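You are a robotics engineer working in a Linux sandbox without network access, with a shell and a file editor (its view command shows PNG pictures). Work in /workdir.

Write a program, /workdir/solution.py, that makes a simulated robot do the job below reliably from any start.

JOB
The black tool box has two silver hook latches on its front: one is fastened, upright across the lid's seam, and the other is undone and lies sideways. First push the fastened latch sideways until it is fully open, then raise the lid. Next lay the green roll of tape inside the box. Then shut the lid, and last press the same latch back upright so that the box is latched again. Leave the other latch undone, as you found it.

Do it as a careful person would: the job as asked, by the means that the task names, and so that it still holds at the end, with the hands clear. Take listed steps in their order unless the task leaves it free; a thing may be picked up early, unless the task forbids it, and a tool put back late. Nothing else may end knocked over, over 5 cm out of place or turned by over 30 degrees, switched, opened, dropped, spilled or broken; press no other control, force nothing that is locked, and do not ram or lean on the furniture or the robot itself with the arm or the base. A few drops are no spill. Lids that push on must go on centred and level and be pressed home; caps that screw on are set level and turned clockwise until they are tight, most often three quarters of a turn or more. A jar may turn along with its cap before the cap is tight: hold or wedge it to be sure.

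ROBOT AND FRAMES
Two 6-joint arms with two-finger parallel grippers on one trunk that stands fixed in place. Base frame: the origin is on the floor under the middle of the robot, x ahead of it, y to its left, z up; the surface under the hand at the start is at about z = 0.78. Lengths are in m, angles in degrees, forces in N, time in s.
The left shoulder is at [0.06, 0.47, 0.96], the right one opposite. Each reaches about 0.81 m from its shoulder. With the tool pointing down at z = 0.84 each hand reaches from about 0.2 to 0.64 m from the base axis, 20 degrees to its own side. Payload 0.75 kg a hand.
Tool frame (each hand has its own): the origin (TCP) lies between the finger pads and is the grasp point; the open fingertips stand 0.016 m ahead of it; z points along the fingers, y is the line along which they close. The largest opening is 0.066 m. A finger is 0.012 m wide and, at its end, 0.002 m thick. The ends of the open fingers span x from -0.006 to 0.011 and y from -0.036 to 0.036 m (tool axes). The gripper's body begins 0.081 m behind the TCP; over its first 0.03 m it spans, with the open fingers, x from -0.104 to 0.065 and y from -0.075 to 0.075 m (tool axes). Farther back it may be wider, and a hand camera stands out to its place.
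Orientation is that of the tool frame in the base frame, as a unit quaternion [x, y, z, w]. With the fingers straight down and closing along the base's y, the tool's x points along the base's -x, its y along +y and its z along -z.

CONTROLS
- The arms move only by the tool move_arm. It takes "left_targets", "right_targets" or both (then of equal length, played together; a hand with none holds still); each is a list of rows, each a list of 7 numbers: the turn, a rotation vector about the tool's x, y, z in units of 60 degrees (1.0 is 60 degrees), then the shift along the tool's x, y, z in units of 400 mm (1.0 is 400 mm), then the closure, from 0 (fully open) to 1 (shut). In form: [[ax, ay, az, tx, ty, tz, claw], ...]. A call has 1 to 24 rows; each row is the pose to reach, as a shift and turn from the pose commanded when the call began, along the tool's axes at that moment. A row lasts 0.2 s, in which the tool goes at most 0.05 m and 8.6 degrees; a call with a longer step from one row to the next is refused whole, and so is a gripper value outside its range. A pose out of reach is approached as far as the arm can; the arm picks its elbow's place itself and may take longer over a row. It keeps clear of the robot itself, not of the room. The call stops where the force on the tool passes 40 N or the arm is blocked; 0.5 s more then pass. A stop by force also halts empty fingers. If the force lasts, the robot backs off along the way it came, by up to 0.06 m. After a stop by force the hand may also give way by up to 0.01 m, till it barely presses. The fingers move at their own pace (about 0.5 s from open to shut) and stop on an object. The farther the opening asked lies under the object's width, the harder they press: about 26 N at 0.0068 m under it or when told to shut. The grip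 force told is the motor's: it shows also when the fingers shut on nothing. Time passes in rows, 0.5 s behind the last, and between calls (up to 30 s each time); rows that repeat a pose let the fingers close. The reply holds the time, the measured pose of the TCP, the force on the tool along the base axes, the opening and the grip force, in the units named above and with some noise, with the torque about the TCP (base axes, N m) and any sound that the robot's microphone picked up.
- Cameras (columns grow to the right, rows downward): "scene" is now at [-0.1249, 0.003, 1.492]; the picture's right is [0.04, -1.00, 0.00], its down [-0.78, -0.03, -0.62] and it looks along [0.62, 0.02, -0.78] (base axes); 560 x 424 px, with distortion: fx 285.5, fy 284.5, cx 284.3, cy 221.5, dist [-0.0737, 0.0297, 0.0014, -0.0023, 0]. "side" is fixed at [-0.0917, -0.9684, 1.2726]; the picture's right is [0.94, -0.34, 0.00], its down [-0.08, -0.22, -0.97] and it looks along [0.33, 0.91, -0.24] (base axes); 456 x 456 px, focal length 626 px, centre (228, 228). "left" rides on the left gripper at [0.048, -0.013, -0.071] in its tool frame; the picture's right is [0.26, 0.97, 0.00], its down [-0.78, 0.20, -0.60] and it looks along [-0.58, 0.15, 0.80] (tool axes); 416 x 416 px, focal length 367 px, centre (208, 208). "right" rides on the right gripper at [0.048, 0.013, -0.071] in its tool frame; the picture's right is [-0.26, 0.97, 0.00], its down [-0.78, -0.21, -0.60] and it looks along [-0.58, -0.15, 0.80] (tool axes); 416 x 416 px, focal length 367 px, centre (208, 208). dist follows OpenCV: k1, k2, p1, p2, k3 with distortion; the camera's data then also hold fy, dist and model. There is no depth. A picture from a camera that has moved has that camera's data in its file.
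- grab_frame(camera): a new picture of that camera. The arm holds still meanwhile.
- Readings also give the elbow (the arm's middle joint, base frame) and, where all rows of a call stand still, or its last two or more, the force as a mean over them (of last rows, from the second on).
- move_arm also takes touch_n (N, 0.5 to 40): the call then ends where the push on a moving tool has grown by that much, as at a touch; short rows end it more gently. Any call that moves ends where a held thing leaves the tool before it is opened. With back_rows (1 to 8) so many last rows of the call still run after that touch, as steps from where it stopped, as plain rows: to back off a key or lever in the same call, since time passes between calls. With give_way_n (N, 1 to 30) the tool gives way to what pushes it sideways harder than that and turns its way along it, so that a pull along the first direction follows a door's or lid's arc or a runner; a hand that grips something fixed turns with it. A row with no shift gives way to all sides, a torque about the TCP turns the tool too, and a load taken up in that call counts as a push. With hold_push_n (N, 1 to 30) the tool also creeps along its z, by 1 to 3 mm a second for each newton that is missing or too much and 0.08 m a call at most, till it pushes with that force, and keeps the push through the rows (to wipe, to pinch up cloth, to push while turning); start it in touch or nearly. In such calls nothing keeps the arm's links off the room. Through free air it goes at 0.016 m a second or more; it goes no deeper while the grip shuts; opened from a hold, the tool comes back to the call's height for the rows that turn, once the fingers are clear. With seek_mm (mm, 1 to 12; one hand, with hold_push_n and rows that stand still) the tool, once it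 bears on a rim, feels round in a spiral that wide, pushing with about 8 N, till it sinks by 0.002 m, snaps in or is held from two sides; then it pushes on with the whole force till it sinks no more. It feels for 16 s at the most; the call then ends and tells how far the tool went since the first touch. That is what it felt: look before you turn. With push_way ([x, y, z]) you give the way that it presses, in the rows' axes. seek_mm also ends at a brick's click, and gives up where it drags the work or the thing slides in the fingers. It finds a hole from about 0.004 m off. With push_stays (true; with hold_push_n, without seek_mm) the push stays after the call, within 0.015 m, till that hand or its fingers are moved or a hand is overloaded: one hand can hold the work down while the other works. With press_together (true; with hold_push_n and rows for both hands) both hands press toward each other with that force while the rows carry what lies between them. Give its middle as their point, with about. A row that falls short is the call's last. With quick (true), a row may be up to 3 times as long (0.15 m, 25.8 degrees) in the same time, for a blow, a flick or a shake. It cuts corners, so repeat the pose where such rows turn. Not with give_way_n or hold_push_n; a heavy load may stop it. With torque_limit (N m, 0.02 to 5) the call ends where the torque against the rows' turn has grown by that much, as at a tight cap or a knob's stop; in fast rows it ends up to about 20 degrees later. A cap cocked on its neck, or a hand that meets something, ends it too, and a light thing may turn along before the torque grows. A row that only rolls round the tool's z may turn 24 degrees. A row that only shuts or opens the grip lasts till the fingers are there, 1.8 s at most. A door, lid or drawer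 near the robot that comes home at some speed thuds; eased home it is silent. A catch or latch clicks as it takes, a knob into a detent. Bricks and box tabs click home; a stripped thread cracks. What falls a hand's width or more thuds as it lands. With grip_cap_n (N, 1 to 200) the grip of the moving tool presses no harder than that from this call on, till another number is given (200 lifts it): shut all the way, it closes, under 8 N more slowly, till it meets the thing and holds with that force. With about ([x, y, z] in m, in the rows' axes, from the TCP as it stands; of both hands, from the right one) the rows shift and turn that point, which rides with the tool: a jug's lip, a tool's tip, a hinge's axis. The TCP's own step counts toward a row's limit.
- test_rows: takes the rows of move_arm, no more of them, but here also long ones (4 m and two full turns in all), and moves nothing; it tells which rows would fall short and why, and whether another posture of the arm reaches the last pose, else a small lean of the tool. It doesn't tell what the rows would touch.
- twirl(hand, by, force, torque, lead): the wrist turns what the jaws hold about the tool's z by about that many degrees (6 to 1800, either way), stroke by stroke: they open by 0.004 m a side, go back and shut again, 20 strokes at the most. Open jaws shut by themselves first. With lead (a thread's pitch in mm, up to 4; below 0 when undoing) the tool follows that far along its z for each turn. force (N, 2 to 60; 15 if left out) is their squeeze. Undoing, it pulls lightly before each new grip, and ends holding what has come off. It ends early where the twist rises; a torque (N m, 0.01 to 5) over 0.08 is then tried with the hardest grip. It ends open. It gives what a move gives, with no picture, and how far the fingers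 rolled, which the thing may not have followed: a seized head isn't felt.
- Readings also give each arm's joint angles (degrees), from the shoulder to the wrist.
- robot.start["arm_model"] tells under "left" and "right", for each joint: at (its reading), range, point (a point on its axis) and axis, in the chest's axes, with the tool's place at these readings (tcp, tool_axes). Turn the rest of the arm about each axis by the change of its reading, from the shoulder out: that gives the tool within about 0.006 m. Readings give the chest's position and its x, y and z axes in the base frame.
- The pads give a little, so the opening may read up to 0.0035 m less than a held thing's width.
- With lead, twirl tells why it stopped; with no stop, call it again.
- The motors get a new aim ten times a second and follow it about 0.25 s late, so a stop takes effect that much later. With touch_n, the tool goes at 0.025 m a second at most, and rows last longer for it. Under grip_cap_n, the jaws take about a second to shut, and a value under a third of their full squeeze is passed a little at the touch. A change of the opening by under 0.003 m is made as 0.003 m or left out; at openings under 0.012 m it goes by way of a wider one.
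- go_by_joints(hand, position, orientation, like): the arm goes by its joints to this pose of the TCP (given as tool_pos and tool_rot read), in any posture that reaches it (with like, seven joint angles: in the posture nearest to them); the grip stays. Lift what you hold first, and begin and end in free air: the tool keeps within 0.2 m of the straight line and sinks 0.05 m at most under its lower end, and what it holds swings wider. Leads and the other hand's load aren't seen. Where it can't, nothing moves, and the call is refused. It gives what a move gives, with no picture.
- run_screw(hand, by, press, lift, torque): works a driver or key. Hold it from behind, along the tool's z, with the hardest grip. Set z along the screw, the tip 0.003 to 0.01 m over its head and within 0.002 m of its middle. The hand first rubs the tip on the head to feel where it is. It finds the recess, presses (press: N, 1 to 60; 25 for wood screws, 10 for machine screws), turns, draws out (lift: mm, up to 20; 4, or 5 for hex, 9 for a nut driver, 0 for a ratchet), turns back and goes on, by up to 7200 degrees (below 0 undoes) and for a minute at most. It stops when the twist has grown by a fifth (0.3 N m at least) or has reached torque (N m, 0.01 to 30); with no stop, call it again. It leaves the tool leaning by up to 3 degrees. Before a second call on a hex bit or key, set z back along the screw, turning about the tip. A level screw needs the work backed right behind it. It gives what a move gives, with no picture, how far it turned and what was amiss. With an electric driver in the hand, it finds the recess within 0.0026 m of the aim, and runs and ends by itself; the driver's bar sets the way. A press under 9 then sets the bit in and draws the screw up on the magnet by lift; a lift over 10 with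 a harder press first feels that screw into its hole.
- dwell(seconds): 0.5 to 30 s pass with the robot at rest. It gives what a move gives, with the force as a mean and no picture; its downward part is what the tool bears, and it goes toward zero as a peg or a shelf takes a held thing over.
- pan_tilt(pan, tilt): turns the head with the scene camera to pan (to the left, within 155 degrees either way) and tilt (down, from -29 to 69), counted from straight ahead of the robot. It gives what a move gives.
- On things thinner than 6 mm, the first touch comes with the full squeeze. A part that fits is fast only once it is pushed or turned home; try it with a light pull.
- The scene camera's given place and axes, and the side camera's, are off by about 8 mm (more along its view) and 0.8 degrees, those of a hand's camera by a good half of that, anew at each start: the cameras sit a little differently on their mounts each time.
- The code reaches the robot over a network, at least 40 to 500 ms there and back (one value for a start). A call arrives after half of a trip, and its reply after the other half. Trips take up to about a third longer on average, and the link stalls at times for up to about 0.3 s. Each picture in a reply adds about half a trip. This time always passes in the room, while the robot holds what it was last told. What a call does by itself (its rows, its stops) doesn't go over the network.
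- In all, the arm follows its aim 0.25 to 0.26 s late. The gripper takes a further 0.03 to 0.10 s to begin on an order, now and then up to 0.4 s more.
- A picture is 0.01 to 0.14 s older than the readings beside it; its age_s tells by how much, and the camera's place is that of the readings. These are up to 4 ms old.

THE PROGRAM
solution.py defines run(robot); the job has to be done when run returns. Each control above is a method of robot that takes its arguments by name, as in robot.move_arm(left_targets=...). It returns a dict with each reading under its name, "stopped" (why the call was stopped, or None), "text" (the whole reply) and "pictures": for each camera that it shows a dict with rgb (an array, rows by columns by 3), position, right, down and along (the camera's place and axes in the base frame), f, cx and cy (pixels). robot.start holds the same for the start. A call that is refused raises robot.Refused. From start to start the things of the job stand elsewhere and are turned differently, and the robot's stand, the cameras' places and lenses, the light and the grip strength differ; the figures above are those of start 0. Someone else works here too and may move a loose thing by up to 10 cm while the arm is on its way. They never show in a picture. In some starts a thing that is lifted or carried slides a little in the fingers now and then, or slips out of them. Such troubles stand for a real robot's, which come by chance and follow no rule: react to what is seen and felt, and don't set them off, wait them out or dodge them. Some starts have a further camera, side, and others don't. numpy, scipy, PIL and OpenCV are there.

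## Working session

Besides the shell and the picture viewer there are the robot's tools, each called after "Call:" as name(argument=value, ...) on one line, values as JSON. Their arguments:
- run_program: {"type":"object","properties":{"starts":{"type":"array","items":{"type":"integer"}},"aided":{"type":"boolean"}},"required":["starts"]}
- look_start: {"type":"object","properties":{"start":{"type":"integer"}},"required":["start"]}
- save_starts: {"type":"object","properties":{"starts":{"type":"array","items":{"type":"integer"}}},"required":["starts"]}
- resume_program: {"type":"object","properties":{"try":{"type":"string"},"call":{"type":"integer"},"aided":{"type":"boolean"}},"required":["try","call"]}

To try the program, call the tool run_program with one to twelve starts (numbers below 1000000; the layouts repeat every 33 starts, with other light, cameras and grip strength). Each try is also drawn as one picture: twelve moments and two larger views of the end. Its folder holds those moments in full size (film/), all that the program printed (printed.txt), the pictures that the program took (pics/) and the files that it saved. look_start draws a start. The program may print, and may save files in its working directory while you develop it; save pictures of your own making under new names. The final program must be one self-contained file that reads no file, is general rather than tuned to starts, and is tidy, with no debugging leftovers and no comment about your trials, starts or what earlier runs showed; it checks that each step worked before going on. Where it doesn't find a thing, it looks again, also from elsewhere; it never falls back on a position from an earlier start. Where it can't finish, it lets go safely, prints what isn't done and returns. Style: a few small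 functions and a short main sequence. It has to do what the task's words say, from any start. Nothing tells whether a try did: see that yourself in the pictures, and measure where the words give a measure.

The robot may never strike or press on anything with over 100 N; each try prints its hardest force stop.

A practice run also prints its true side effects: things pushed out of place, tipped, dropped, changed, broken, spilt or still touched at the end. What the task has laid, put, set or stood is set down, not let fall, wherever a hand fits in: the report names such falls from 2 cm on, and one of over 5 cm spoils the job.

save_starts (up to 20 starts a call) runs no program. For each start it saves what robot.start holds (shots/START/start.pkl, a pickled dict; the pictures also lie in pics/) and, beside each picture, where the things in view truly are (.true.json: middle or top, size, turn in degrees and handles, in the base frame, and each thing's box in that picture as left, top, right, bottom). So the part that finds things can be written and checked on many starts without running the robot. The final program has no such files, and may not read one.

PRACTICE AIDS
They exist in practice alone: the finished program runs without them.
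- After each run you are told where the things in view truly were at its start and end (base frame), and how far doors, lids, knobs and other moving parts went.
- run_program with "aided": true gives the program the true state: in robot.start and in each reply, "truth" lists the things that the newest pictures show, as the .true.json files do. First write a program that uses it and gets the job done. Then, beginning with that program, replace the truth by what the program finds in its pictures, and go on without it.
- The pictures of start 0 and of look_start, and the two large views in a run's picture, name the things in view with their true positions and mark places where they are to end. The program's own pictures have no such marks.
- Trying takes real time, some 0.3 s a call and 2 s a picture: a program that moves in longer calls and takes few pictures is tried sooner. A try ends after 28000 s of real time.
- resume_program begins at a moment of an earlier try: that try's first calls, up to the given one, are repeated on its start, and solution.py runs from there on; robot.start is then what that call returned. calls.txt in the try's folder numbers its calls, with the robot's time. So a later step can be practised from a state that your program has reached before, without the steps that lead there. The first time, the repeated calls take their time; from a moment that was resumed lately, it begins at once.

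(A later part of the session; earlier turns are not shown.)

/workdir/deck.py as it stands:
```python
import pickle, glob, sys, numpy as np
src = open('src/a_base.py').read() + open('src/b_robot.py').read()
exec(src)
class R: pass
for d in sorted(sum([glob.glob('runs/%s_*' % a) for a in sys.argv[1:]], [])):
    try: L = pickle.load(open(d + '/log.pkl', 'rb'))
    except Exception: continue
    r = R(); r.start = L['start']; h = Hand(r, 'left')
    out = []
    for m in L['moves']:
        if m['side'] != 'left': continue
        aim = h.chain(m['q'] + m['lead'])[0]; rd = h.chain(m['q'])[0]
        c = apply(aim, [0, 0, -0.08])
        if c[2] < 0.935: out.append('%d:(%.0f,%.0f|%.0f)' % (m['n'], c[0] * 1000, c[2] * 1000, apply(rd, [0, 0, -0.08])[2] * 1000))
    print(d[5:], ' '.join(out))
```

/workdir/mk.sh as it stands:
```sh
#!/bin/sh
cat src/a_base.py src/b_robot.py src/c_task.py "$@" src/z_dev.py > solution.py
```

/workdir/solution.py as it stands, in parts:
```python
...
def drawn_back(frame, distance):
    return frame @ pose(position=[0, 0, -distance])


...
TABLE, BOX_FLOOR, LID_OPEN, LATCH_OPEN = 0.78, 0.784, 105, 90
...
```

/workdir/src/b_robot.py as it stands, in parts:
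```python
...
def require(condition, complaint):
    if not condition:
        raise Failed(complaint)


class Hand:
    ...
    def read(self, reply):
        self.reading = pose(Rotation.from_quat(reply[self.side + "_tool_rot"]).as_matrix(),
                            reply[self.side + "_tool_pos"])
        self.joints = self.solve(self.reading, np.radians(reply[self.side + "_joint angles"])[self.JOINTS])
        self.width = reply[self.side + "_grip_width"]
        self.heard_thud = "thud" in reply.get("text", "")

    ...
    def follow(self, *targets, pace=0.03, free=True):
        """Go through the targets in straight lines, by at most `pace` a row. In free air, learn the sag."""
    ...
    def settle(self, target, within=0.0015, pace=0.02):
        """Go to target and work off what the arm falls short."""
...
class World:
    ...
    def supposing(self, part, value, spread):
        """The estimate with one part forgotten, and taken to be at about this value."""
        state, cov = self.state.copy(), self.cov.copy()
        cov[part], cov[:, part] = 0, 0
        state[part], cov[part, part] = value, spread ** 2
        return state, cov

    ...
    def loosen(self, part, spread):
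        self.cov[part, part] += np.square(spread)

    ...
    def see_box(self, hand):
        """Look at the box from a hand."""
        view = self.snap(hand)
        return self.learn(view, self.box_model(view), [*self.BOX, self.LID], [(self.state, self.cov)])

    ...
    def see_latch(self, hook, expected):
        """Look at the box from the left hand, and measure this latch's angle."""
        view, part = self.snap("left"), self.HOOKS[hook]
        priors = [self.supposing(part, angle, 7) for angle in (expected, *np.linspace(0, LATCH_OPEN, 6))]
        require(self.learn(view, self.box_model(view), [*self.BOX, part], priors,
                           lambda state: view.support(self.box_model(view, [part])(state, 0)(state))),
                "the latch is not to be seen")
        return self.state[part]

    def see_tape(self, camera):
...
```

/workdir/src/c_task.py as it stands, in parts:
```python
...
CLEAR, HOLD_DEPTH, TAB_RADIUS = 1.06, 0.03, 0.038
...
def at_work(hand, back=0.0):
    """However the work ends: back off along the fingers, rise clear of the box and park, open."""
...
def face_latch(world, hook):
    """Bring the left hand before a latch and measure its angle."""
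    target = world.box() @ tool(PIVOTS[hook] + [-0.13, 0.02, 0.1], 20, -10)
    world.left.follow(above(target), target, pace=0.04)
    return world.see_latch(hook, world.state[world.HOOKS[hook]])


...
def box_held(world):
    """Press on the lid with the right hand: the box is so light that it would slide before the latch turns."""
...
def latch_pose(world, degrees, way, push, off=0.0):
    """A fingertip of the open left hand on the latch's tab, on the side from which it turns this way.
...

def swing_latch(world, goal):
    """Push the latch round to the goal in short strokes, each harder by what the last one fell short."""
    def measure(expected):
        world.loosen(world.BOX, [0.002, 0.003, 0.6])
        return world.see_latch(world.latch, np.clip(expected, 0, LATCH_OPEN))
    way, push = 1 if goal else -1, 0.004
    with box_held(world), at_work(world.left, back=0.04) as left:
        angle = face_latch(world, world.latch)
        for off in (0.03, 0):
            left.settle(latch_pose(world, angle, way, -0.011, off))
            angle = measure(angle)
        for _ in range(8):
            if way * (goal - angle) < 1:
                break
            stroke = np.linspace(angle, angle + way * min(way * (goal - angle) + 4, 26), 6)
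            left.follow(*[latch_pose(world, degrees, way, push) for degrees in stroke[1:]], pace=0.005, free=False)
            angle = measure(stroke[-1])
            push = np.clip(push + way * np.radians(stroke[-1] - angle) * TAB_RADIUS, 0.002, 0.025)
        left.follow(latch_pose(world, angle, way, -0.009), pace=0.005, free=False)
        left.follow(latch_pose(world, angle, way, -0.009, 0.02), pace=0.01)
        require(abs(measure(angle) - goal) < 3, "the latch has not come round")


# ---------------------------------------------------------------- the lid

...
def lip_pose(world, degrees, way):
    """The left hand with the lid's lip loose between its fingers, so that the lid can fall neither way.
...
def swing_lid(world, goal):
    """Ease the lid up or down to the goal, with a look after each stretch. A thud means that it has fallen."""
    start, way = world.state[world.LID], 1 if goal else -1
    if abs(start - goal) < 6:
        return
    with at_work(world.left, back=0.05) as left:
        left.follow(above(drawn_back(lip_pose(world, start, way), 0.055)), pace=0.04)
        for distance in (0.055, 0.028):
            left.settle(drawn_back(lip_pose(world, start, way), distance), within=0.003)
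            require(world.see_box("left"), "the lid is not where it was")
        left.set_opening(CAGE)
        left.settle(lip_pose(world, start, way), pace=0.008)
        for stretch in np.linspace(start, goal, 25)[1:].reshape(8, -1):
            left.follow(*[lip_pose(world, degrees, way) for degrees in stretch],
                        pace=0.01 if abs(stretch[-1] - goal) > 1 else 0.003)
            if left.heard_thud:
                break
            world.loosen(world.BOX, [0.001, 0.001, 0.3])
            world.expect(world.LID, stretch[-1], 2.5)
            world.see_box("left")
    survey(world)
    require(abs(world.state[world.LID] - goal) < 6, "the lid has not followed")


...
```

View /workdir/v/a.png

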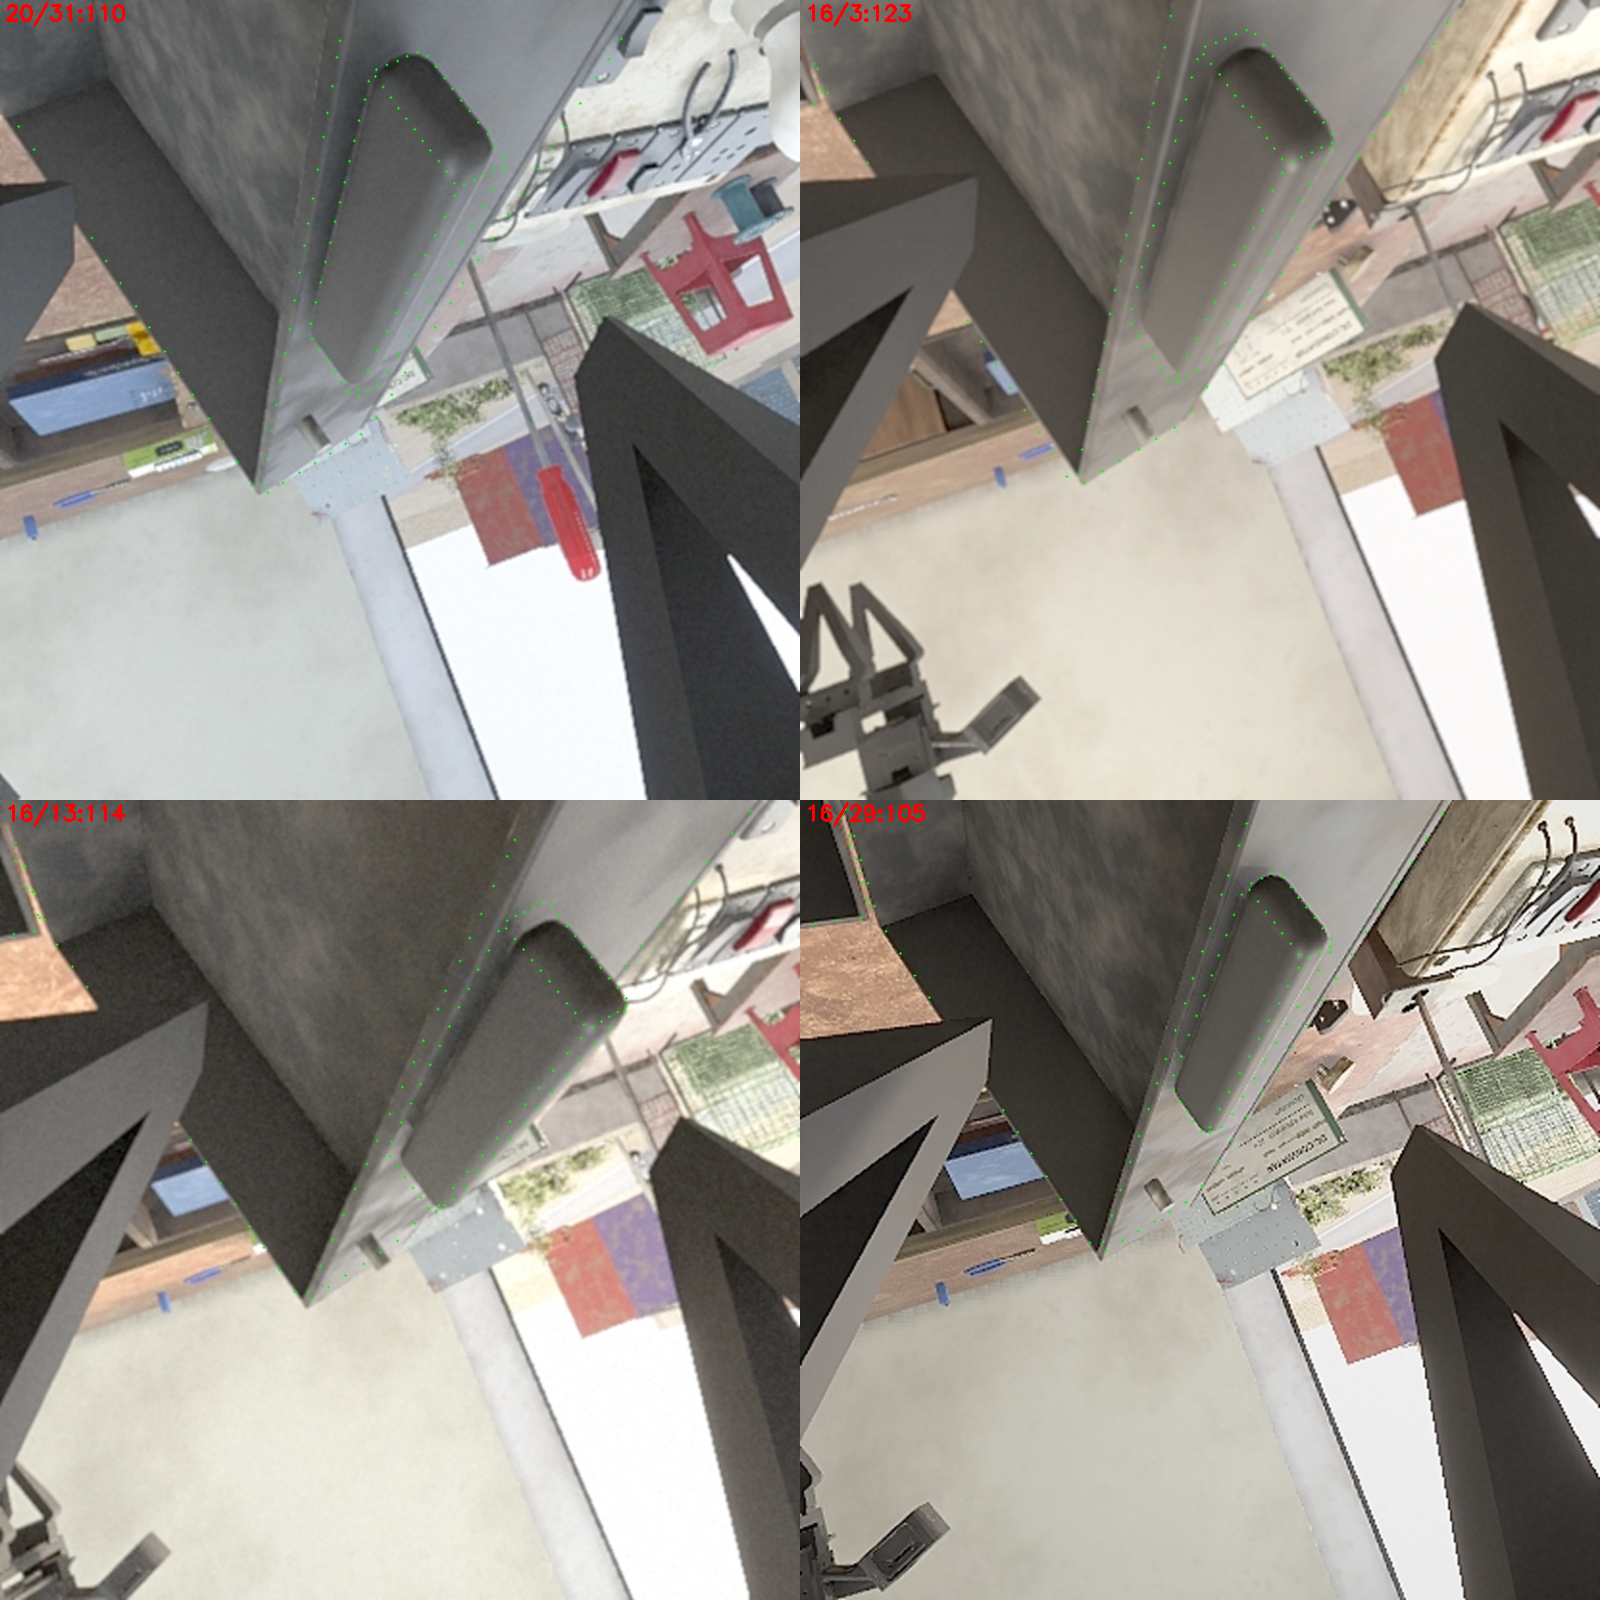

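```bash
cd /workdir && python3 - <<'EOF'
def sub(path, a, b):
    s = open(path).read(); assert s.count(a) == 1, (path, a, s.count(a)); open(path, 'w').write(s.replace(a, b))
s = open('src/c_task.py').read()
a, b = s.index('def swing_latch('), s.index('# ---------------------------------------------------------------- the lid')
s = s[:a] + '''def push_latch(world, goal):
    """Push the latch round to the goal in short strokes, each harder by what the last one fell short."""
    def measure(expected):
        world.loosen(world.BOX, [0.002, 0.003, 0.6])
        return world.see_latch(world.latch, expected)
    left, angle, way, push = world.left, world.state[world.HOOKS[world.latch]], 1 if goal else -1, 0.004
    for off in (0.03, 0):
        left.settle(latch_pose(world, angle, way, -0.015, off))
        angle = measure(angle)
    for _ in range(8):
        if abs(goal - angle) < 1:
            break
        stroke = np.linspace(angle, angle + way * min(abs(goal - angle) + 4, 26), 6)
        left.follow(*[latch_pose(world, degrees, way, push) for degrees in stroke[1:]], pace=0.005, free=False)
        angle = measure(stroke[-1])
        push = np.clip(push + way * np.radians(stroke[-1] - angle) * TAB_RADIUS, 0.002, 0.025)
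    left.follow(latch_pose(world, angle, way, -0.009), pace=0.005, free=False)
    left.follow(latch_pose(world, angle, way, -0.009, 0.025), pace=0.01)


def swing_latch(world, goal):
    """Bring the latch to the goal, and see with the finger off it that it stays there."""
    with box_held(world), at_work(world.left, back=0.04):
        if abs(face_latch(world, world.latch) - goal) > 1:
            push_latch(world, goal)
            require(abs(face_latch(world, world.latch) - goal) < 3, "the latch has not come round")


''' + s[b:]
open('src/c_task.py', 'w').write(s)
sub('src/b_robot.py', '''        priors = [self.supposing(part, angle, 7) for angle in (expected, *np.linspace(0, LATCH_OPEN, 6))]
''', '''        angles = np.r_[expected, np.linspace(0, LATCH_OPEN, 6)].clip(0, LATCH_OPEN)
        priors = [self.supposing(part, angle, 7) for angle in angles]
''')
sub('src/b_robot.py', '        return self.state[part]\n', '        return self.state[part].clip(0, LATCH_OPEN)\n')
sub('src/c_task.py', '''        for distance in (0.055, 0.028):
            left.settle(drawn_back(lip_pose(world, start, way), distance), within=0.003)
            require(world.see_box("left"), "the lid is not where it was")
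''', '''        seen = []
        for distance in (0.055, 0.028):
            left.settle(drawn_back(lip_pose(world, start, way), distance), within=0.003)
            seen.append(world.see_box("left"))
        require(any(seen), "the lid is not where it was")
''')
EOF
./mk.sh && python3 -c "import ast;ast.parse(open('solution.py').read())"; python3 deck.py 020 | cut -c1-150
```

```text
020_start0 50:(170,932|935) 53:(196,930|933) 163:(181,904|905) 164:(172,905|906) 166:(207,902|904)
020_start11 31:(202,935|944) 46:(133,930|935) 48:(160,927|932) 51:(187,925|929) 52:(187,924|928) 131:(186,930|934) 149:(168,897|899) 150:(162,908|899)
020_start14 46:(134,933|937) 48:(160,931|935) 51:(187,930|933) 52:(188,927|931) 129:(189,934|935) 147:(170,902|902) 148:(165,902|902) 150:(203,901|903
020_start16 46:(142,931|934) 48:(162,928|931) 51:(188,923|927) 132:(188,932|935) 150:(167,898|901) 151:(163,899|901) 152:(163,913|901) 154:(196,895|90
020_start18 48:(119,922|926) 50:(140,922|925) 53:(167,916|919) 54:(168,918|921) 134:(172,921|925) 152:(150,897|898) 153:(144,896|897) 155:(178,908|891
020_start20 35:(203,932|945) 50:(135,929|935) 52:(160,930|934) 55:(187,926|930) 133:(187,929|933) 151:(168,897|900) 152:(162,897|900) 154:(199,895|898
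020_start23 34:(212,931|944) 49:(141,926|930) 50:(135,923|928) 52:(163,920|925) 55:(190,916|921) 132:(194,923|929) 150:(175,892|895) 151:(171,892|894)
020_start24 46:(126,933|938) 48:(151,929|933) 51:(178,925|929) 127:(178,931|934) 145:(157,901|903) 146:(156,913|901) 147:(155,919|904) 148:(155,916|90
020_start27 48:(107,928|932) 49:(100,930|931) 51:(125,925|926) 54:(151,922|925) 55:(152,919|923) 133:(156,924|926) 135:(107,935|931) 151:(131,897|899)
020_start30 34:(207,933|944) 105:(140,933|937) 107:(170,930|932) 110:(196,927|929) 192:(201,928|932) 210:(173,893|895) 211:(169,894|895) 212:(167,904|
020_start31 31:(206,934|946) 46:(137,932|937) 48:(167,931|934) 51:(195,928|931) 142:(195,922|925) 144:(147,934|931) 160:(175,901|903) 161:(167,910|900
020_start6 33:(207,926|941) 48:(147,922|926) 49:(140,921|925) 51:(174,918|921) 54:(204,915|919) 129:(199,923|926) 147:(175,893|896) 148:(170,888|894) 
```

Call:
run_program(starts=[23,30,100,101,102,103,104,105,106,107,108,109], aided=true)

```text
start 23: the program ran to its end; ended at 395 s after 198 calls; force stops 0; side effects: none; picture: runs/021_start23/film.png
truly, at the start (base frame, m): right tool box hook middle [0.279, -0.019, 0.905], turned to 0.0 degrees (shut 0.0, open 90.0); tool box lid middle [0.388, 0.1, 0.947], turned to -0.0 degrees (shut 0.0, open 105.0); insulating tape middle [0.363, -0.25, 0.789], turned 120.0 degrees; left tool box hook middle [0.279, 0.187, 0.875], turned to 90.0 degrees (shut 0.0, open 90.0); tool box middle [0.39, 0.1, 0.841], turned -90.0 degrees
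truly, at the end (base frame, m): right tool box hook middle [0.28, -0.014, 0.905], turned to 0.0 degrees (shut 0.0, open 90.0); tool box lid middle [0.391, 0.103, 0.947], turned to -0.0 degrees (shut 0.0, open 105.0); insulating tape middle [0.377, 0.051, 0.793], turned 130.0 degrees; left tool box hook middle [0.283, 0.192, 0.875], turned to 90.0 degrees (shut 0.0, open 90.0); tool box middle [0.392, 0.102, 0.841], turned -91.0 degrees; tin of nuts middle [0.535, 0.35, 0.8], turned -90.0 degrees
truly, parts that move: right tool box hook turns from 0 (shut) to 90 (open) degrees: 0 at the start, 0 to 90 on the way, 0 at the end; tool box lid turns from 0 (shut) to 105 (open) degrees: -0 at the start, -0 to 105 on the way, -0 at the end; left tool box hook turns from 0 (shut) to 90 (open) degrees: 90 at the start, 90 to 90 on the way, 90 at the end; amplifier treble knob turns from -135 (shut) to 135 (open) degrees: -0 at the start, -0 to -0 on the way, -0 at the end; amplifier bass knob turns from -135 (shut) to 135 (open) degrees: -0 at the start, -0 to -0 on the way, -0 at the end; amplifier volume knob turns from -135 (shut) to 135 (open) degrees: -0 at the start, -0 to -0 on the way, -0 at the end; test bulb switch turns from -11 (shut) to 11 (open) degrees: -11 at the start, -11 to -11 on the way, -11 at the end
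swing_latch, try 1: the latch is not to be seen
Done: the tape is in the box, and the box is shut and latched.
calls 198 time 394.5 low matches [(37, 0.0), (144, 0.66)]

start 30: the program ran to its end; ended at 382 s after 208 calls; force stops 0; side effects: none; picture: runs/021_start30/film.png
truly, at the start (base frame, m): right tool box hook middle [0.279, 0.031, 0.905], turned to 0.0 degrees (shut 0.0, open 90.0); tool box lid middle [0.388, 0.15, 0.947], turned to -0.0 degrees (shut 0.0, open 105.0); insulating tape middle [0.265, -0.217, 0.789], turned -12.0 degrees; left tool box hook middle [0.279, 0.237, 0.875], turned to 90.0 degrees (shut 0.0, open 90.0); tool box middle [0.39, 0.15, 0.841], turned -90.0 degrees; steel parts dish middle [0.57, 0.28, 0.801], turned -90.0 degrees; spare heating element middle [0.578, 0.109, 0.793], turned 60.0 degrees; soldering iron rest middle [0.569, -0.03, 0.8], turned -90.0 degrees
truly, at the end (base frame, m): right tool box hook middle [0.28, 0.029, 0.905], turned to 0.0 degrees (shut 0.0, open 90.0); tool box lid middle [0.39, 0.147, 0.947], turned to -0.0 degrees (shut 0.0, open 105.0); insulating tape middle [0.379, 0.093, 0.793], turned -12.0 degrees; left tool box hook middle [0.281, 0.235, 0.875], turned to 90.0 degrees (shut 0.0, open 90.0); tool box middle [0.392, 0.147, 0.841], turned -90.0 degrees
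truly, parts that move: right tool box hook turns from 0 (shut) to 90 (open) degrees: 0 at the start, 0 to 90 on the way, 0 at the end; tool box lid turns from 0 (shut) to 105 (open) degrees: -0 at the start, -0 to 105 on the way, -0 at the end; left tool box hook turns from 0 (shut) to 90 (open) degrees: 90 at the start, 90 to 90 on the way, 90 at the end; amplifier treble knob turns from -135 (shut) to 135 (open) degrees: -0 at the start, -0 to -0 on the way, -0 at the end; amplifier bass knob turns from -135 (shut) to 135 (open) degrees: -0 at the start, -0 to -0 on the way, -0 at the end; amplifier volume knob turns from -135 (shut) to 135 (open) degrees: -0 at the start, -0 to -0 on the way, -0 at the end; test bulb switch turns from -11 (shut) to 11 (open) degrees: -11 at the start, -11 to -11 on the way, -11 at the end
swing_latch, try 1: the latch is not to be seen
Done: the tape is in the box, and the box is shut and latched.
calls 208 time 381.6 low matches [(32, 0.56)]

start 100: the program ran to its end; ended at 301 s after 183 calls; force stops 0; side effects: none; picture: runs/021_start100/film.png
truly, at the start (base frame, m): right tool box hook middle [0.279, -0.018, 0.905], turned to 0.0 degrees (shut 0.0, open 90.0); tool box lid middle [0.388, 0.1, 0.947], turned to -0.0 degrees (shut 0.0, open 105.0); insulating tape middle [0.293, -0.311, 0.789], turned -17.0 degrees; left tool box hook middle [0.279, 0.188, 0.875], turned to 90.0 degrees (shut 0.0, open 90.0); tool box middle [0.39, 0.1, 0.841], turned -90.0 degrees
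truly, at the end (base frame, m): right tool box hook middle [0.28, -0.018, 0.905], turned to 0.0 degrees (shut 0.0, open 90.0); tool box lid middle [0.389, 0.1, 0.947], turned to -0.0 degrees (shut 0.0, open 105.0); insulating tape middle [0.38, 0.047, 0.793], turned -16.0 degrees; left tool box hook middle [0.281, 0.188, 0.875], turned to 90.0 degrees (shut 0.0, open 90.0); tool box middle [0.391, 0.1, 0.841], turned -90.0 degrees
truly, parts that move: right tool box hook turns from 0 (shut) to 90 (open) degrees: 0 at the start, 0 to 90 on the way, 0 at the end; tool box lid turns from 0 (shut) to 105 (open) degrees: -0 at the start, -0 to 105 on the way, -0 at the end; left tool box hook turns from 0 (shut) to 90 (open) degrees: 90 at the start, 90 to 90 on the way, 90 at the end; amplifier treble knob turns from -135 (shut) to 135 (open) degrees: -0 at the start, -0 to -0 on the way, -0 at the end; amplifier bass knob turns from -135 (shut) to 135 (open) degrees: -0 at the start, -0 to -0 on the way, -0 at the end; amplifier volume knob turns from -135 (shut) to 135 (open) degrees: -0 at the start, -0 to -0 on the way, -0 at the end; test bulb switch turns from -11 (shut) to 11 (open) degrees: -11 at the start, -11 to -11 on the way, -11 at the end
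Done: the tape is in the box, and the box is shut and latched.
calls 183 time 300.9 low matches [(72, 0.61)]

start 101: the program ran to its end; ended at 347 s after 179 calls; force stops 0; side effects: none; picture: runs/021_start101/film.png
truly, at the start (base frame, m): right tool box hook middle [0.279, 0.031, 0.905], turned to 0.0 degrees (shut 0.0, open 90.0); tool box lid middle [0.388, 0.15, 0.947], turned to -0.0 degrees (shut 0.0, open 105.0); insulating tape middle [0.331, -0.115, 0.789], turned -99.0 degrees; left tool box hook middle [0.279, 0.237, 0.875], turned to 90.0 degrees (shut 0.0, open 90.0); tool box middle [0.39, 0.15, 0.841], turned -90.0 degrees
truly, at the end (base frame, m): right tool box hook middle [0.278, 0.032, 0.905], turned to 0.0 degrees (shut 0.0, open 90.0); tool box lid middle [0.388, 0.15, 0.947], turned to -0.0 degrees (shut 0.0, open 105.0); insulating tape middle [0.379, 0.097, 0.793], turned -99.0 degrees; left tool box hook middle [0.279, 0.238, 0.875], turned to 90.0 degrees (shut 0.0, open 90.0); tool box middle [0.39, 0.15, 0.841], turned -90.0 degrees; tin of nuts middle [0.535, 0.4, 0.8], turned -90.0 degrees
truly, parts that move: right tool box hook turns from 0 (shut) to 90 (open) degrees: 0 at the start, 0 to 90 on the way, 0 at the end; tool box lid turns from 0 (shut) to 105 (open) degrees: -0 at the start, -0 to 105 on the way, -0 at the end; left tool box hook turns from 0 (shut) to 90 (open) degrees: 90 at the start, 90 to 90 on the way, 90 at the end; amplifier treble knob turns from -135 (shut) to 135 (open) degrees: -0 at the start, -0 to -0 on the way, -0 at the end; amplifier bass knob turns from -135 (shut) to 135 (open) degrees: -0 at the start, -0 to -0 on the way, -0 at the end; amplifier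 volume knob turns from -135 (shut) to 135 (open) degrees: -0 at the start, -0 to -0 on the way, -0 at the end; test bulb switch turns from -11 (shut) to 11 (open) degrees: -11 at the start, -11 to -11 on the way, -11 at the end
Done: the tape is in the box, and the box is shut and latched.
calls 179 time 346.5 low matches [(71, 0.66), (73, 0.52), (118, 0.7), (125, 0.66), (129, 0.63), (133, 0.65), (135, 0.69)]

start 102: the program ran to its end; ended at 410 s after 189 calls; force stops 0; side effects: none; picture: runs/021_start102/film.png
truly, at the start (base frame, m): right tool box hook middle [0.206, 0.065, 0.905], turned to 0.0 degrees (shut 0.0, open 90.0); tool box lid middle [0.332, 0.165, 0.947], turned to -0.0 degrees (shut 0.0, open 105.0); insulating tape middle [0.283, -0.157, 0.789], turned 148.0 degrees; left tool box hook middle [0.238, 0.269, 0.874], turned to 90.0 degrees (shut 0.0, open 90.0); tool box middle [0.334, 0.165, 0.841], turned -99.0 degrees; steel parts dish middle [0.57, 0.23, 0.801], turned -90.0 degrees
truly, at the end (base frame, m): right tool box hook middle [0.207, 0.07, 0.905], turned to 0.0 degrees (shut 0.0, open 90.0); tool box lid middle [0.335, 0.167, 0.947], turned to -0.0 degrees (shut 0.0, open 105.0); insulating tape middle [0.324, 0.118, 0.793], turned 146.0 degrees; left tool box hook middle [0.244, 0.273, 0.875], turned to 90.0 degrees (shut 0.0, open 90.0); tool box middle [0.337, 0.167, 0.841], turned -100.0 degrees
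truly, parts that move: right tool box hook turns from 0 (shut) to 90 (open) degrees: 0 at the start, 0 to 90 on the way, 0 at the end; tool box lid turns from 0 (shut) to 105 (open) degrees: -0 at the start, -0 to 105 on the way, -0 at the end; left tool box hook turns from 0 (shut) to 90 (open) degrees: 90 at the start, 90 to 90 on the way, 90 at the end; amplifier bass knob turns from -135 (shut) to 135 (open) degrees: -0 at the start, -0 to -0 on the way, -0 at the end; amplifier treble knob turns from -135 (shut) to 135 (open) degrees: -0 at the start, -0 to -0 on the way, -0 at the end; amplifier volume knob turns from -135 (shut) to 135 (open) degrees: -0 at the start, -0 to -0 on the way, -0 at the end; test bulb switch turns from -11 (shut) to 11 (open) degrees: -11 at the start, -11 to -11 on the way, -11 at the end
swing_latch, try 1: the latch has not come round
Done: the tape is in the box, and the box is shut and latched.
calls 189 time 410.0 low matches [(33, 0.71), (140, 0.71)]

start 103: the program ran to its end; ended at 324 s after 177 calls; force stops 0; side effects: none; picture: runs/021_start103/film.png
truly, at the start (base frame, m): right tool box hook middle [0.279, 0.031, 0.905], turned to 0.0 degrees (shut 0.0, open 90.0); tool box lid middle [0.388, 0.15, 0.947], turned to -0.0 degrees (shut 0.0, open 105.0); insulating tape middle [0.263, -0.229, 0.789], turned -158.0 degrees; left tool box hook middle [0.279, 0.237, 0.875], turned to 90.0 degrees (shut 0.0, open 90.0); tool box middle [0.39, 0.15, 0.841], turned -90.0 degrees; soldering iron rest middle [0.569, -0.03, 0.8], turned -90.0 degrees
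truly, at the end (base frame, m): right tool box hook middle [0.278, 0.033, 0.905], turned to 0.0 degrees (shut 0.0, open 90.0); tool box lid middle [0.388, 0.15, 0.947], turned to -0.0 degrees (shut 0.0, open 105.0); insulating tape middle [0.383, 0.099, 0.793], turned -159.0 degrees; left tool box hook middle [0.279, 0.239, 0.875], turned to 90.0 degrees (shut 0.0, open 90.0); tool box middle [0.389, 0.15, 0.841], turned -90.0 degrees; tin of nuts middle [0.535, 0.4, 0.8], turned -90.0 degrees
truly, parts that move: right tool box hook turns from 0 (shut) to 90 (open) degrees: 0 at the start, 0 to 90 on the way, 0 at the end; tool box lid turns from 0 (shut) to 105 (open) degrees: -0 at the start, -0 to 105 on the way, -0 at the end; left tool box hook turns from 0 (shut) to 90 (open) degrees: 90 at the start, 90 to 90 on the way, 90 at the end; amplifier treble knob turns from -135 (shut) to 135 (open) degrees: -0 at the start, -0 to -0 on the way, -0 at the end; amplifier bass knob turns from -135 (shut) to 135 (open) degrees: -0 at the start, -0 to -0 on the way, -0 at the end; amplifier volume knob turns from -135 (shut) to 135 (open) degrees: -0 at the start, -0 to -0 on the way, -0 at the end; test bulb switch turns from -11 (shut) to 11 (open) degrees: -11 at the start, -11 to -11 on the way, -11 at the end
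Done: the tape is in the box, and the box is shut and latched.
calls 177 time 324.2 low matches [(121, 0.66), (123, 0.71), (125, 0.64)]

start 104: the program ran to its end; ended at 319 s after 175 calls; force stops 0; side effects: none; picture: runs/021_start104/film.png
truly, at the start (base frame, m): right tool box hook middle [0.212, -0.01, 0.905], turned to 0.0 degrees (shut 0.0, open 90.0); tool box lid middle [0.312, 0.116, 0.947], turned to -0.0 degrees (shut 0.0, open 105.0); insulating tape middle [0.363, -0.242, 0.789], turned 112.0 degrees; left tool box hook middle [0.197, 0.195, 0.875], turned to 90.0 degrees (shut 0.0, open 90.0); tool box middle [0.314, 0.116, 0.841], turned -86.0 degrees; spare heating element middle [0.578, 0.109, 0.793], turned 60.0 degrees; steel parts dish middle [0.57, 0.28, 0.801], turned -90.0 degrees; stick of solder middle [0.59, 0.17, 0.782], turned -84.0 degrees; new pointed soldering bit middle [0.586, 0.05, 0.783], turned -90.0 degrees
truly, at the end (base frame, m): right tool box hook middle [0.213, -0.011, 0.905], turned to 0.0 degrees (shut 0.0, open 90.0); tool box lid middle [0.313, 0.115, 0.947], turned to -0.0 degrees (shut 0.0, open 105.0); insulating tape middle [0.302, 0.061, 0.793], turned 109.0 degrees; left tool box hook middle [0.198, 0.195, 0.875], turned to 90.0 degrees (shut 0.0, open 90.0); tool box middle [0.315, 0.116, 0.841], turned -86.0 degrees; tin of nuts middle [0.535, 0.4, 0.8], turned -90.0 degrees
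truly, parts that move: right tool box hook turns from 0 (shut) to 90 (open) degrees: 0 at the start, 0 to 90 on the way, 0 at the end; tool box lid turns from 0 (shut) to 105 (open) degrees: -0 at the start, -0 to 105 on the way, -0 at the end; left tool box hook turns from 0 (shut) to 90 (open) degrees: 90 at the start, 90 to 90 on the way, 90 at the end; amplifier treble knob turns from -135 (shut) to 135 (open) degrees: -0 at the start, -0 to -0 on the way, -0 at the end; amplifier bass knob turns from -135 (shut) to 135 (open) degrees: -0 at the start, -0 to -0 on the way, -0 at the end; amplifier volume knob turns from -135 (shut) to 135 (open) degrees: -0 at the start, -0 to -0 on the way, -0 at the end; test bulb switch turns from -11 (shut) to 11 (open) degrees: -11 at the start, -11 to -11 on the way, -11 at the end
Done: the tape is in the box, and the box is shut and latched.
calls 175 time 319.4 low matches [(67, 0.61), (112, 0.69), (119, 0.7)]

start 105: the program ran to its end; ended at 321 s after 183 calls; force stops 0; side effects: none; picture: runs/021_start105/film.png
truly, at the start (base frame, m): right tool box hook middle [0.279, -0.018, 0.905], turned to 0.0 degrees (shut 0.0, open 90.0); tool box lid middle [0.388, 0.1, 0.947], turned to -0.0 degrees (shut 0.0, open 105.0); insulating tape middle [0.306, -0.148, 0.789], turned -83.0 degrees; left tool box hook middle [0.279, 0.188, 0.875], turned to 90.0 degrees (shut 0.0, open 90.0); tool box middle [0.39, 0.1, 0.841], turned -90.0 degrees; steel parts dish middle [0.57, 0.23, 0.801], turned -90.0 degrees; spare heating element middle [0.578, 0.059, 0.793], turned 60.0 degrees; stick of solder middle [0.59, 0.12, 0.782], turned -84.0 degrees
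truly, at the end (base frame, m): right tool box hook middle [0.279, -0.02, 0.905], turned to 0.0 degrees (shut 0.0, open 90.0); tool box lid middle [0.388, 0.099, 0.947], turned to -0.0 degrees (shut 0.0, open 105.0); insulating tape middle [0.387, 0.041, 0.793], turned -79.0 degrees; left tool box hook middle [0.279, 0.186, 0.875], turned to 90.0 degrees (shut 0.0, open 90.0); tool box middle [0.39, 0.099, 0.841], turned -90.0 degrees
truly, parts that move: right tool box hook turns from 0 (shut) to 90 (open) degrees: 0 at the start, 0 to 90 on the way, 0 at the end; tool box lid turns from 0 (shut) to 105 (open) degrees: -0 at the start, -0 to 105 on the way, -0 at the end; left tool box hook turns from 0 (shut) to 90 (open) degrees: 90 at the start, 90 to 90 on the way, 90 at the end; amplifier treble knob turns from -135 (shut) to 135 (open) degrees: -0 at the start, -0 to -0 on the way, -0 at the end; amplifier bass knob turns from -135 (shut) to 135 (open) degrees: -0 at the start, -0 to -0 on the way, -0 at the end; amplifier volume knob turns from -135 (shut) to 135 (open) degrees: -0 at the start, -0 to -0 on the way, -0 at the end; test bulb switch turns from -11 (shut) to 11 (open) degrees: -11 at the start, -11 to -11 on the way, -11 at the end
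Done: the tape is in the box, and the box is shut and latched.
calls 183 time 320.8 low matches [(72, 0.55), (125, 0.7), (127, 0.7)]

start 106: the program ran to its end; ended at 306 s after 181 calls; force stops 0; side effects: none; picture: runs/021_start106/film.png
truly, at the start (base frame, m): right tool box hook middle [0.279, 0.032, 0.905], turned to 0.0 degrees (shut 0.0, open 90.0); tool box lid middle [0.388, 0.15, 0.947], turned to -0.0 degrees (shut 0.0, open 105.0); insulating tape middle [0.364, -0.265, 0.789], turned 95.0 degrees; left tool box hook middle [0.279, 0.238, 0.875], turned to 90.0 degrees (shut 0.0, open 90.0); tool box middle [0.39, 0.15, 0.841], turned -90.0 degrees; steel parts dish middle [0.57, 0.28, 0.801], turned -90.0 degrees; soldering iron rest middle [0.569, -0.03, 0.8], turned -90.0 degrees
truly, at the end (base frame, m): right tool box hook middle [0.278, 0.03, 0.905], turned to 0.0 degrees (shut 0.0, open 90.0); tool box lid middle [0.387, 0.149, 0.947], turned to -0.0 degrees (shut 0.0, open 105.0); insulating tape middle [0.387, 0.1, 0.793], turned 99.0 degrees; left tool box hook middle [0.278, 0.236, 0.875], turned to 90.0 degrees (shut 0.0, open 90.0); tool box middle [0.389, 0.149, 0.841], turned -90.0 degrees
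truly, parts that move: right tool box hook turns from 0 (shut) to 90 (open) degrees: 0 at the start, 0 to 88.2 on the way, 0 at the end; tool box lid turns from 0 (shut) to 105 (open) degrees: -0 at the start, -0 to 105 on the way, -0 at the end; left tool box hook turns from 0 (shut) to 90 (open) degrees: 90 at the start, 90 to 90 on the way, 90 at the end; amplifier treble knob turns from -135 (shut) to 135 (open) degrees: -0 at the start, -0 to -0 on the way, -0 at the end; amplifier bass knob turns from -135 (shut) to 135 (open) degrees: -0 at the start, -0 to -0 on the way, -0 at the end; amplifier volume knob turns from -135 (shut) to 135 (open) degrees: -0 at the start, -0 to -0 on the way, -0 at the end; test bulb switch turns from -11 (shut) to 11 (open) degrees: -11 at the start, -11 to -11 on the way, -11 at the end
Done: the tape is in the box, and the box is shut and latched.
calls 181 time 305.6 low matches [(35, 0.72), (69, 0.65), (71, 0.57), (124, 0.69), (126, 0.72), (166, 0.71)]

start 107: the program ran to its end; ended at 299 s after 171 calls; force stops 0; side effects: none; picture: runs/021_start107/film.png
truly, at the start (base frame, m): right tool box hook middle [0.242, 0.08, 0.905], turned to 0.0 degrees (shut 0.0, open 90.0); tool box lid middle [0.34, 0.208, 0.947], turned to -0.0 degrees (shut 0.0, open 105.0); insulating tape middle [0.279, -0.27, 0.789], turned 165.0 degrees; left tool box hook middle [0.224, 0.285, 0.875], turned to 90.0 degrees (shut 0.0, open 90.0); tool box middle [0.342, 0.208, 0.841], turned -85.0 degrees; steel parts dish middle [0.57, 0.28, 0.801], turned -90.0 degrees; spare heating element middle [0.578, 0.109, 0.793], turned 60.0 degrees; soldering iron rest middle [0.569, -0.03, 0.8], turned -90.0 degrees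; stick of solder middle [0.59, 0.17, 0.782], turned -84.0 degrees; tin of nuts middle [0.535, 0.4, 0.8], turned -90.0 degrees
truly, at the end (base frame, m): right tool box hook middle [0.24, 0.082, 0.905], turned to 0.0 degrees (shut 0.0, open 90.0); tool box lid middle [0.34, 0.208, 0.947], turned to -0.0 degrees (shut 0.0, open 105.0); insulating tape middle [0.336, 0.152, 0.793], turned 166.0 degrees; left tool box hook middle [0.225, 0.287, 0.875], turned to 90.0 degrees (shut 0.0, open 90.0); tool box middle [0.342, 0.208, 0.841], turned -86.0 degrees; tin of nuts middle [0.535, 0.4, 0.8], turned -90.0 degrees
truly, parts that move: right tool box hook turns from 0 (shut) to 90 (open) degrees: 0 at the start, 0 to 90 on the way, 0 at the end; tool box lid turns from 0 (shut) to 105 (open) degrees: -0 at the start, -0 to 105 on the way, -0 at the end; left tool box hook turns from 0 (shut) to 90 (open) degrees: 90 at the start, 90 to 90 on the way, 90 at the end; amplifier bass knob turns from -135 (shut) to 135 (open) degrees: -0 at the start, -0 to -0 on the way, -0 at the end; amplifier treble knob turns from -135 (shut) to 135 (open) degrees: -0 at the start, -0 to -0 on the way, -0 at the end; amplifier volume knob turns from -135 (shut) to 135 (open) degrees: -0 at the start, -0 to -0 on the way, -0 at the end; test bulb switch turns from -11 (shut) to 11 (open) degrees: -11 at the start, -11 to -11 on the way, -11 at the end
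Done: the tape is in the box, and the box is shut and latched.
calls 171 time 299.0 low matches [(65, 0.67), (67, 0.54), (110, 0.66)]

start 108: the program ran to its end; ended at 312 s after 172 calls; force stops 0; side effects: none; picture: runs/021_start108/film.png
truly, at the start (base frame, m): right tool box hook middle [0.279, 0.031, 0.905], turned to 0.0 degrees (shut 0.0, open 90.0); tool box lid middle [0.388, 0.15, 0.947], turned to -0.0 degrees (shut 0.0, open 105.0); insulating tape middle [0.388, -0.162, 0.789], turned -145.0 degrees; left tool box hook middle [0.279, 0.237, 0.875], turned to 90.0 degrees (shut 0.0, open 90.0); tool box middle [0.39, 0.15, 0.841], turned -90.0 degrees; steel parts dish middle [0.57, 0.28, 0.801], turned -90.0 degrees; soldering iron rest middle [0.569, -0.03, 0.8], turned -90.0 degrees
truly, at the end (base frame, m): right tool box hook middle [0.278, 0.03, 0.905], turned to 0.0 degrees (shut 0.0, open 90.0); tool box lid middle [0.387, 0.148, 0.947], turned to -0.0 degrees (shut 0.0, open 105.0); insulating tape middle [0.382, 0.091, 0.793], turned -144.0 degrees; left tool box hook middle [0.278, 0.236, 0.875], turned to 90.0 degrees (shut 0.0, open 90.0); tool box middle [0.389, 0.148, 0.841], turned -90.0 degrees
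truly, parts that move: right tool box hook turns from 0 (shut) to 90 (open) degrees: 0 at the start, 0 to 90 on the way, 0 at the end; tool box lid turns from 0 (shut) to 105 (open) degrees: -0 at the start, -0 to 105 on the way, -0 at the end; left tool box hook turns from 0 (shut) to 90 (open) degrees: 90 at the start, 90 to 90 on the way, 90 at the end; amplifier treble knob turns from -135 (shut) to 135 (open) degrees: -0 at the start, -0 to -0 on the way, -0 at the end; amplifier bass knob turns from -135 (shut) to 135 (open) degrees: -0 at the start, -0 to -0 on the way, -0 at the end; amplifier volume knob turns from -135 (shut) to 135 (open) degrees: -0 at the start, -0 to -0 on the way, -0 at the end; test bulb switch turns from -11 (shut) to 11 (open) degrees: -11 at the start, -11 to -11 on the way, -11 at the end
Done: the tape is in the box, and the box is shut and latched.
calls 172 time 311.9 low matches [(58, 0.65), (64, 0.67), (66, 0.6), (68, 0.71), (70, 0.63), (108, 0.72), (118, 0.62), (120, 0.66), (122, 0.72)]

start 109: the program ran to its end; ended at 311 s after 176 calls; force stops 0; side effects: none; picture: runs/021_start109/film.png
truly, at the start (base frame, m): right tool box hook middle [0.329, 0.032, 0.905], turned to 0.0 degrees (shut 0.0, open 90.0); tool box lid middle [0.438, 0.15, 0.947], turned to -0.0 degrees (shut 0.0, open 105.0); insulating tape middle [0.469, -0.216, 0.789], turned -126.0 degrees; left tool box hook middle [0.329, 0.238, 0.875], turned to 90.0 degrees (shut 0.0, open 90.0); tool box middle [0.44, 0.15, 0.841], turned -90.0 degrees
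truly, at the end (base frame, m): right tool box hook middle [0.329, 0.031, 0.905], turned to 0.0 degrees (shut 0.0, open 90.0); tool box lid middle [0.438, 0.149, 0.947], turned to -0.0 degrees (shut 0.0, open 105.0); insulating tape middle [0.431, 0.098, 0.793], turned -126.0 degrees; left tool box hook middle [0.329, 0.237, 0.875], turned to 90.0 degrees (shut 0.0, open 90.0); tool box middle [0.44, 0.149, 0.841], turned -90.0 degrees
truly, parts that move: right tool box hook turns from 0 (shut) to 90 (open) degrees: 0 at the start, 0 to 90 on the way, 0 at the end; tool box lid turns from 0 (shut) to 105 (open) degrees: -0 at the start, -0 to 105 on the way, -0 at the end; left tool box hook turns from 0 (shut) to 90 (open) degrees: 90 at the start, 90 to 90 on the way, 90 at the end; amplifier treble knob turns from -135 (shut) to 135 (open) degrees: -0 at the start, -0 to -0 on the way, -0 at the end; amplifier bass knob turns from -135 (shut) to 135 (open) degrees: -0 at the start, -0 to -0 on the way, -0 at the end; amplifier volume knob turns from -135 (shut) to 135 (open) degrees: -0 at the start, -0 to -0 on the way, -0 at the end; test bulb switch turns from -11 (shut) to 11 (open) degrees: -11 at the start, -11 to -11 on the way, -11 at the end
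Done: the tape is in the box, and the box is shut and latched.
calls 176 time 311.2 low matches [(32, 0.71), (36, 0.71), (61, 0.71), (67, 0.57), (114, 0.66), (123, 0.71), (157, 0.71)]
```

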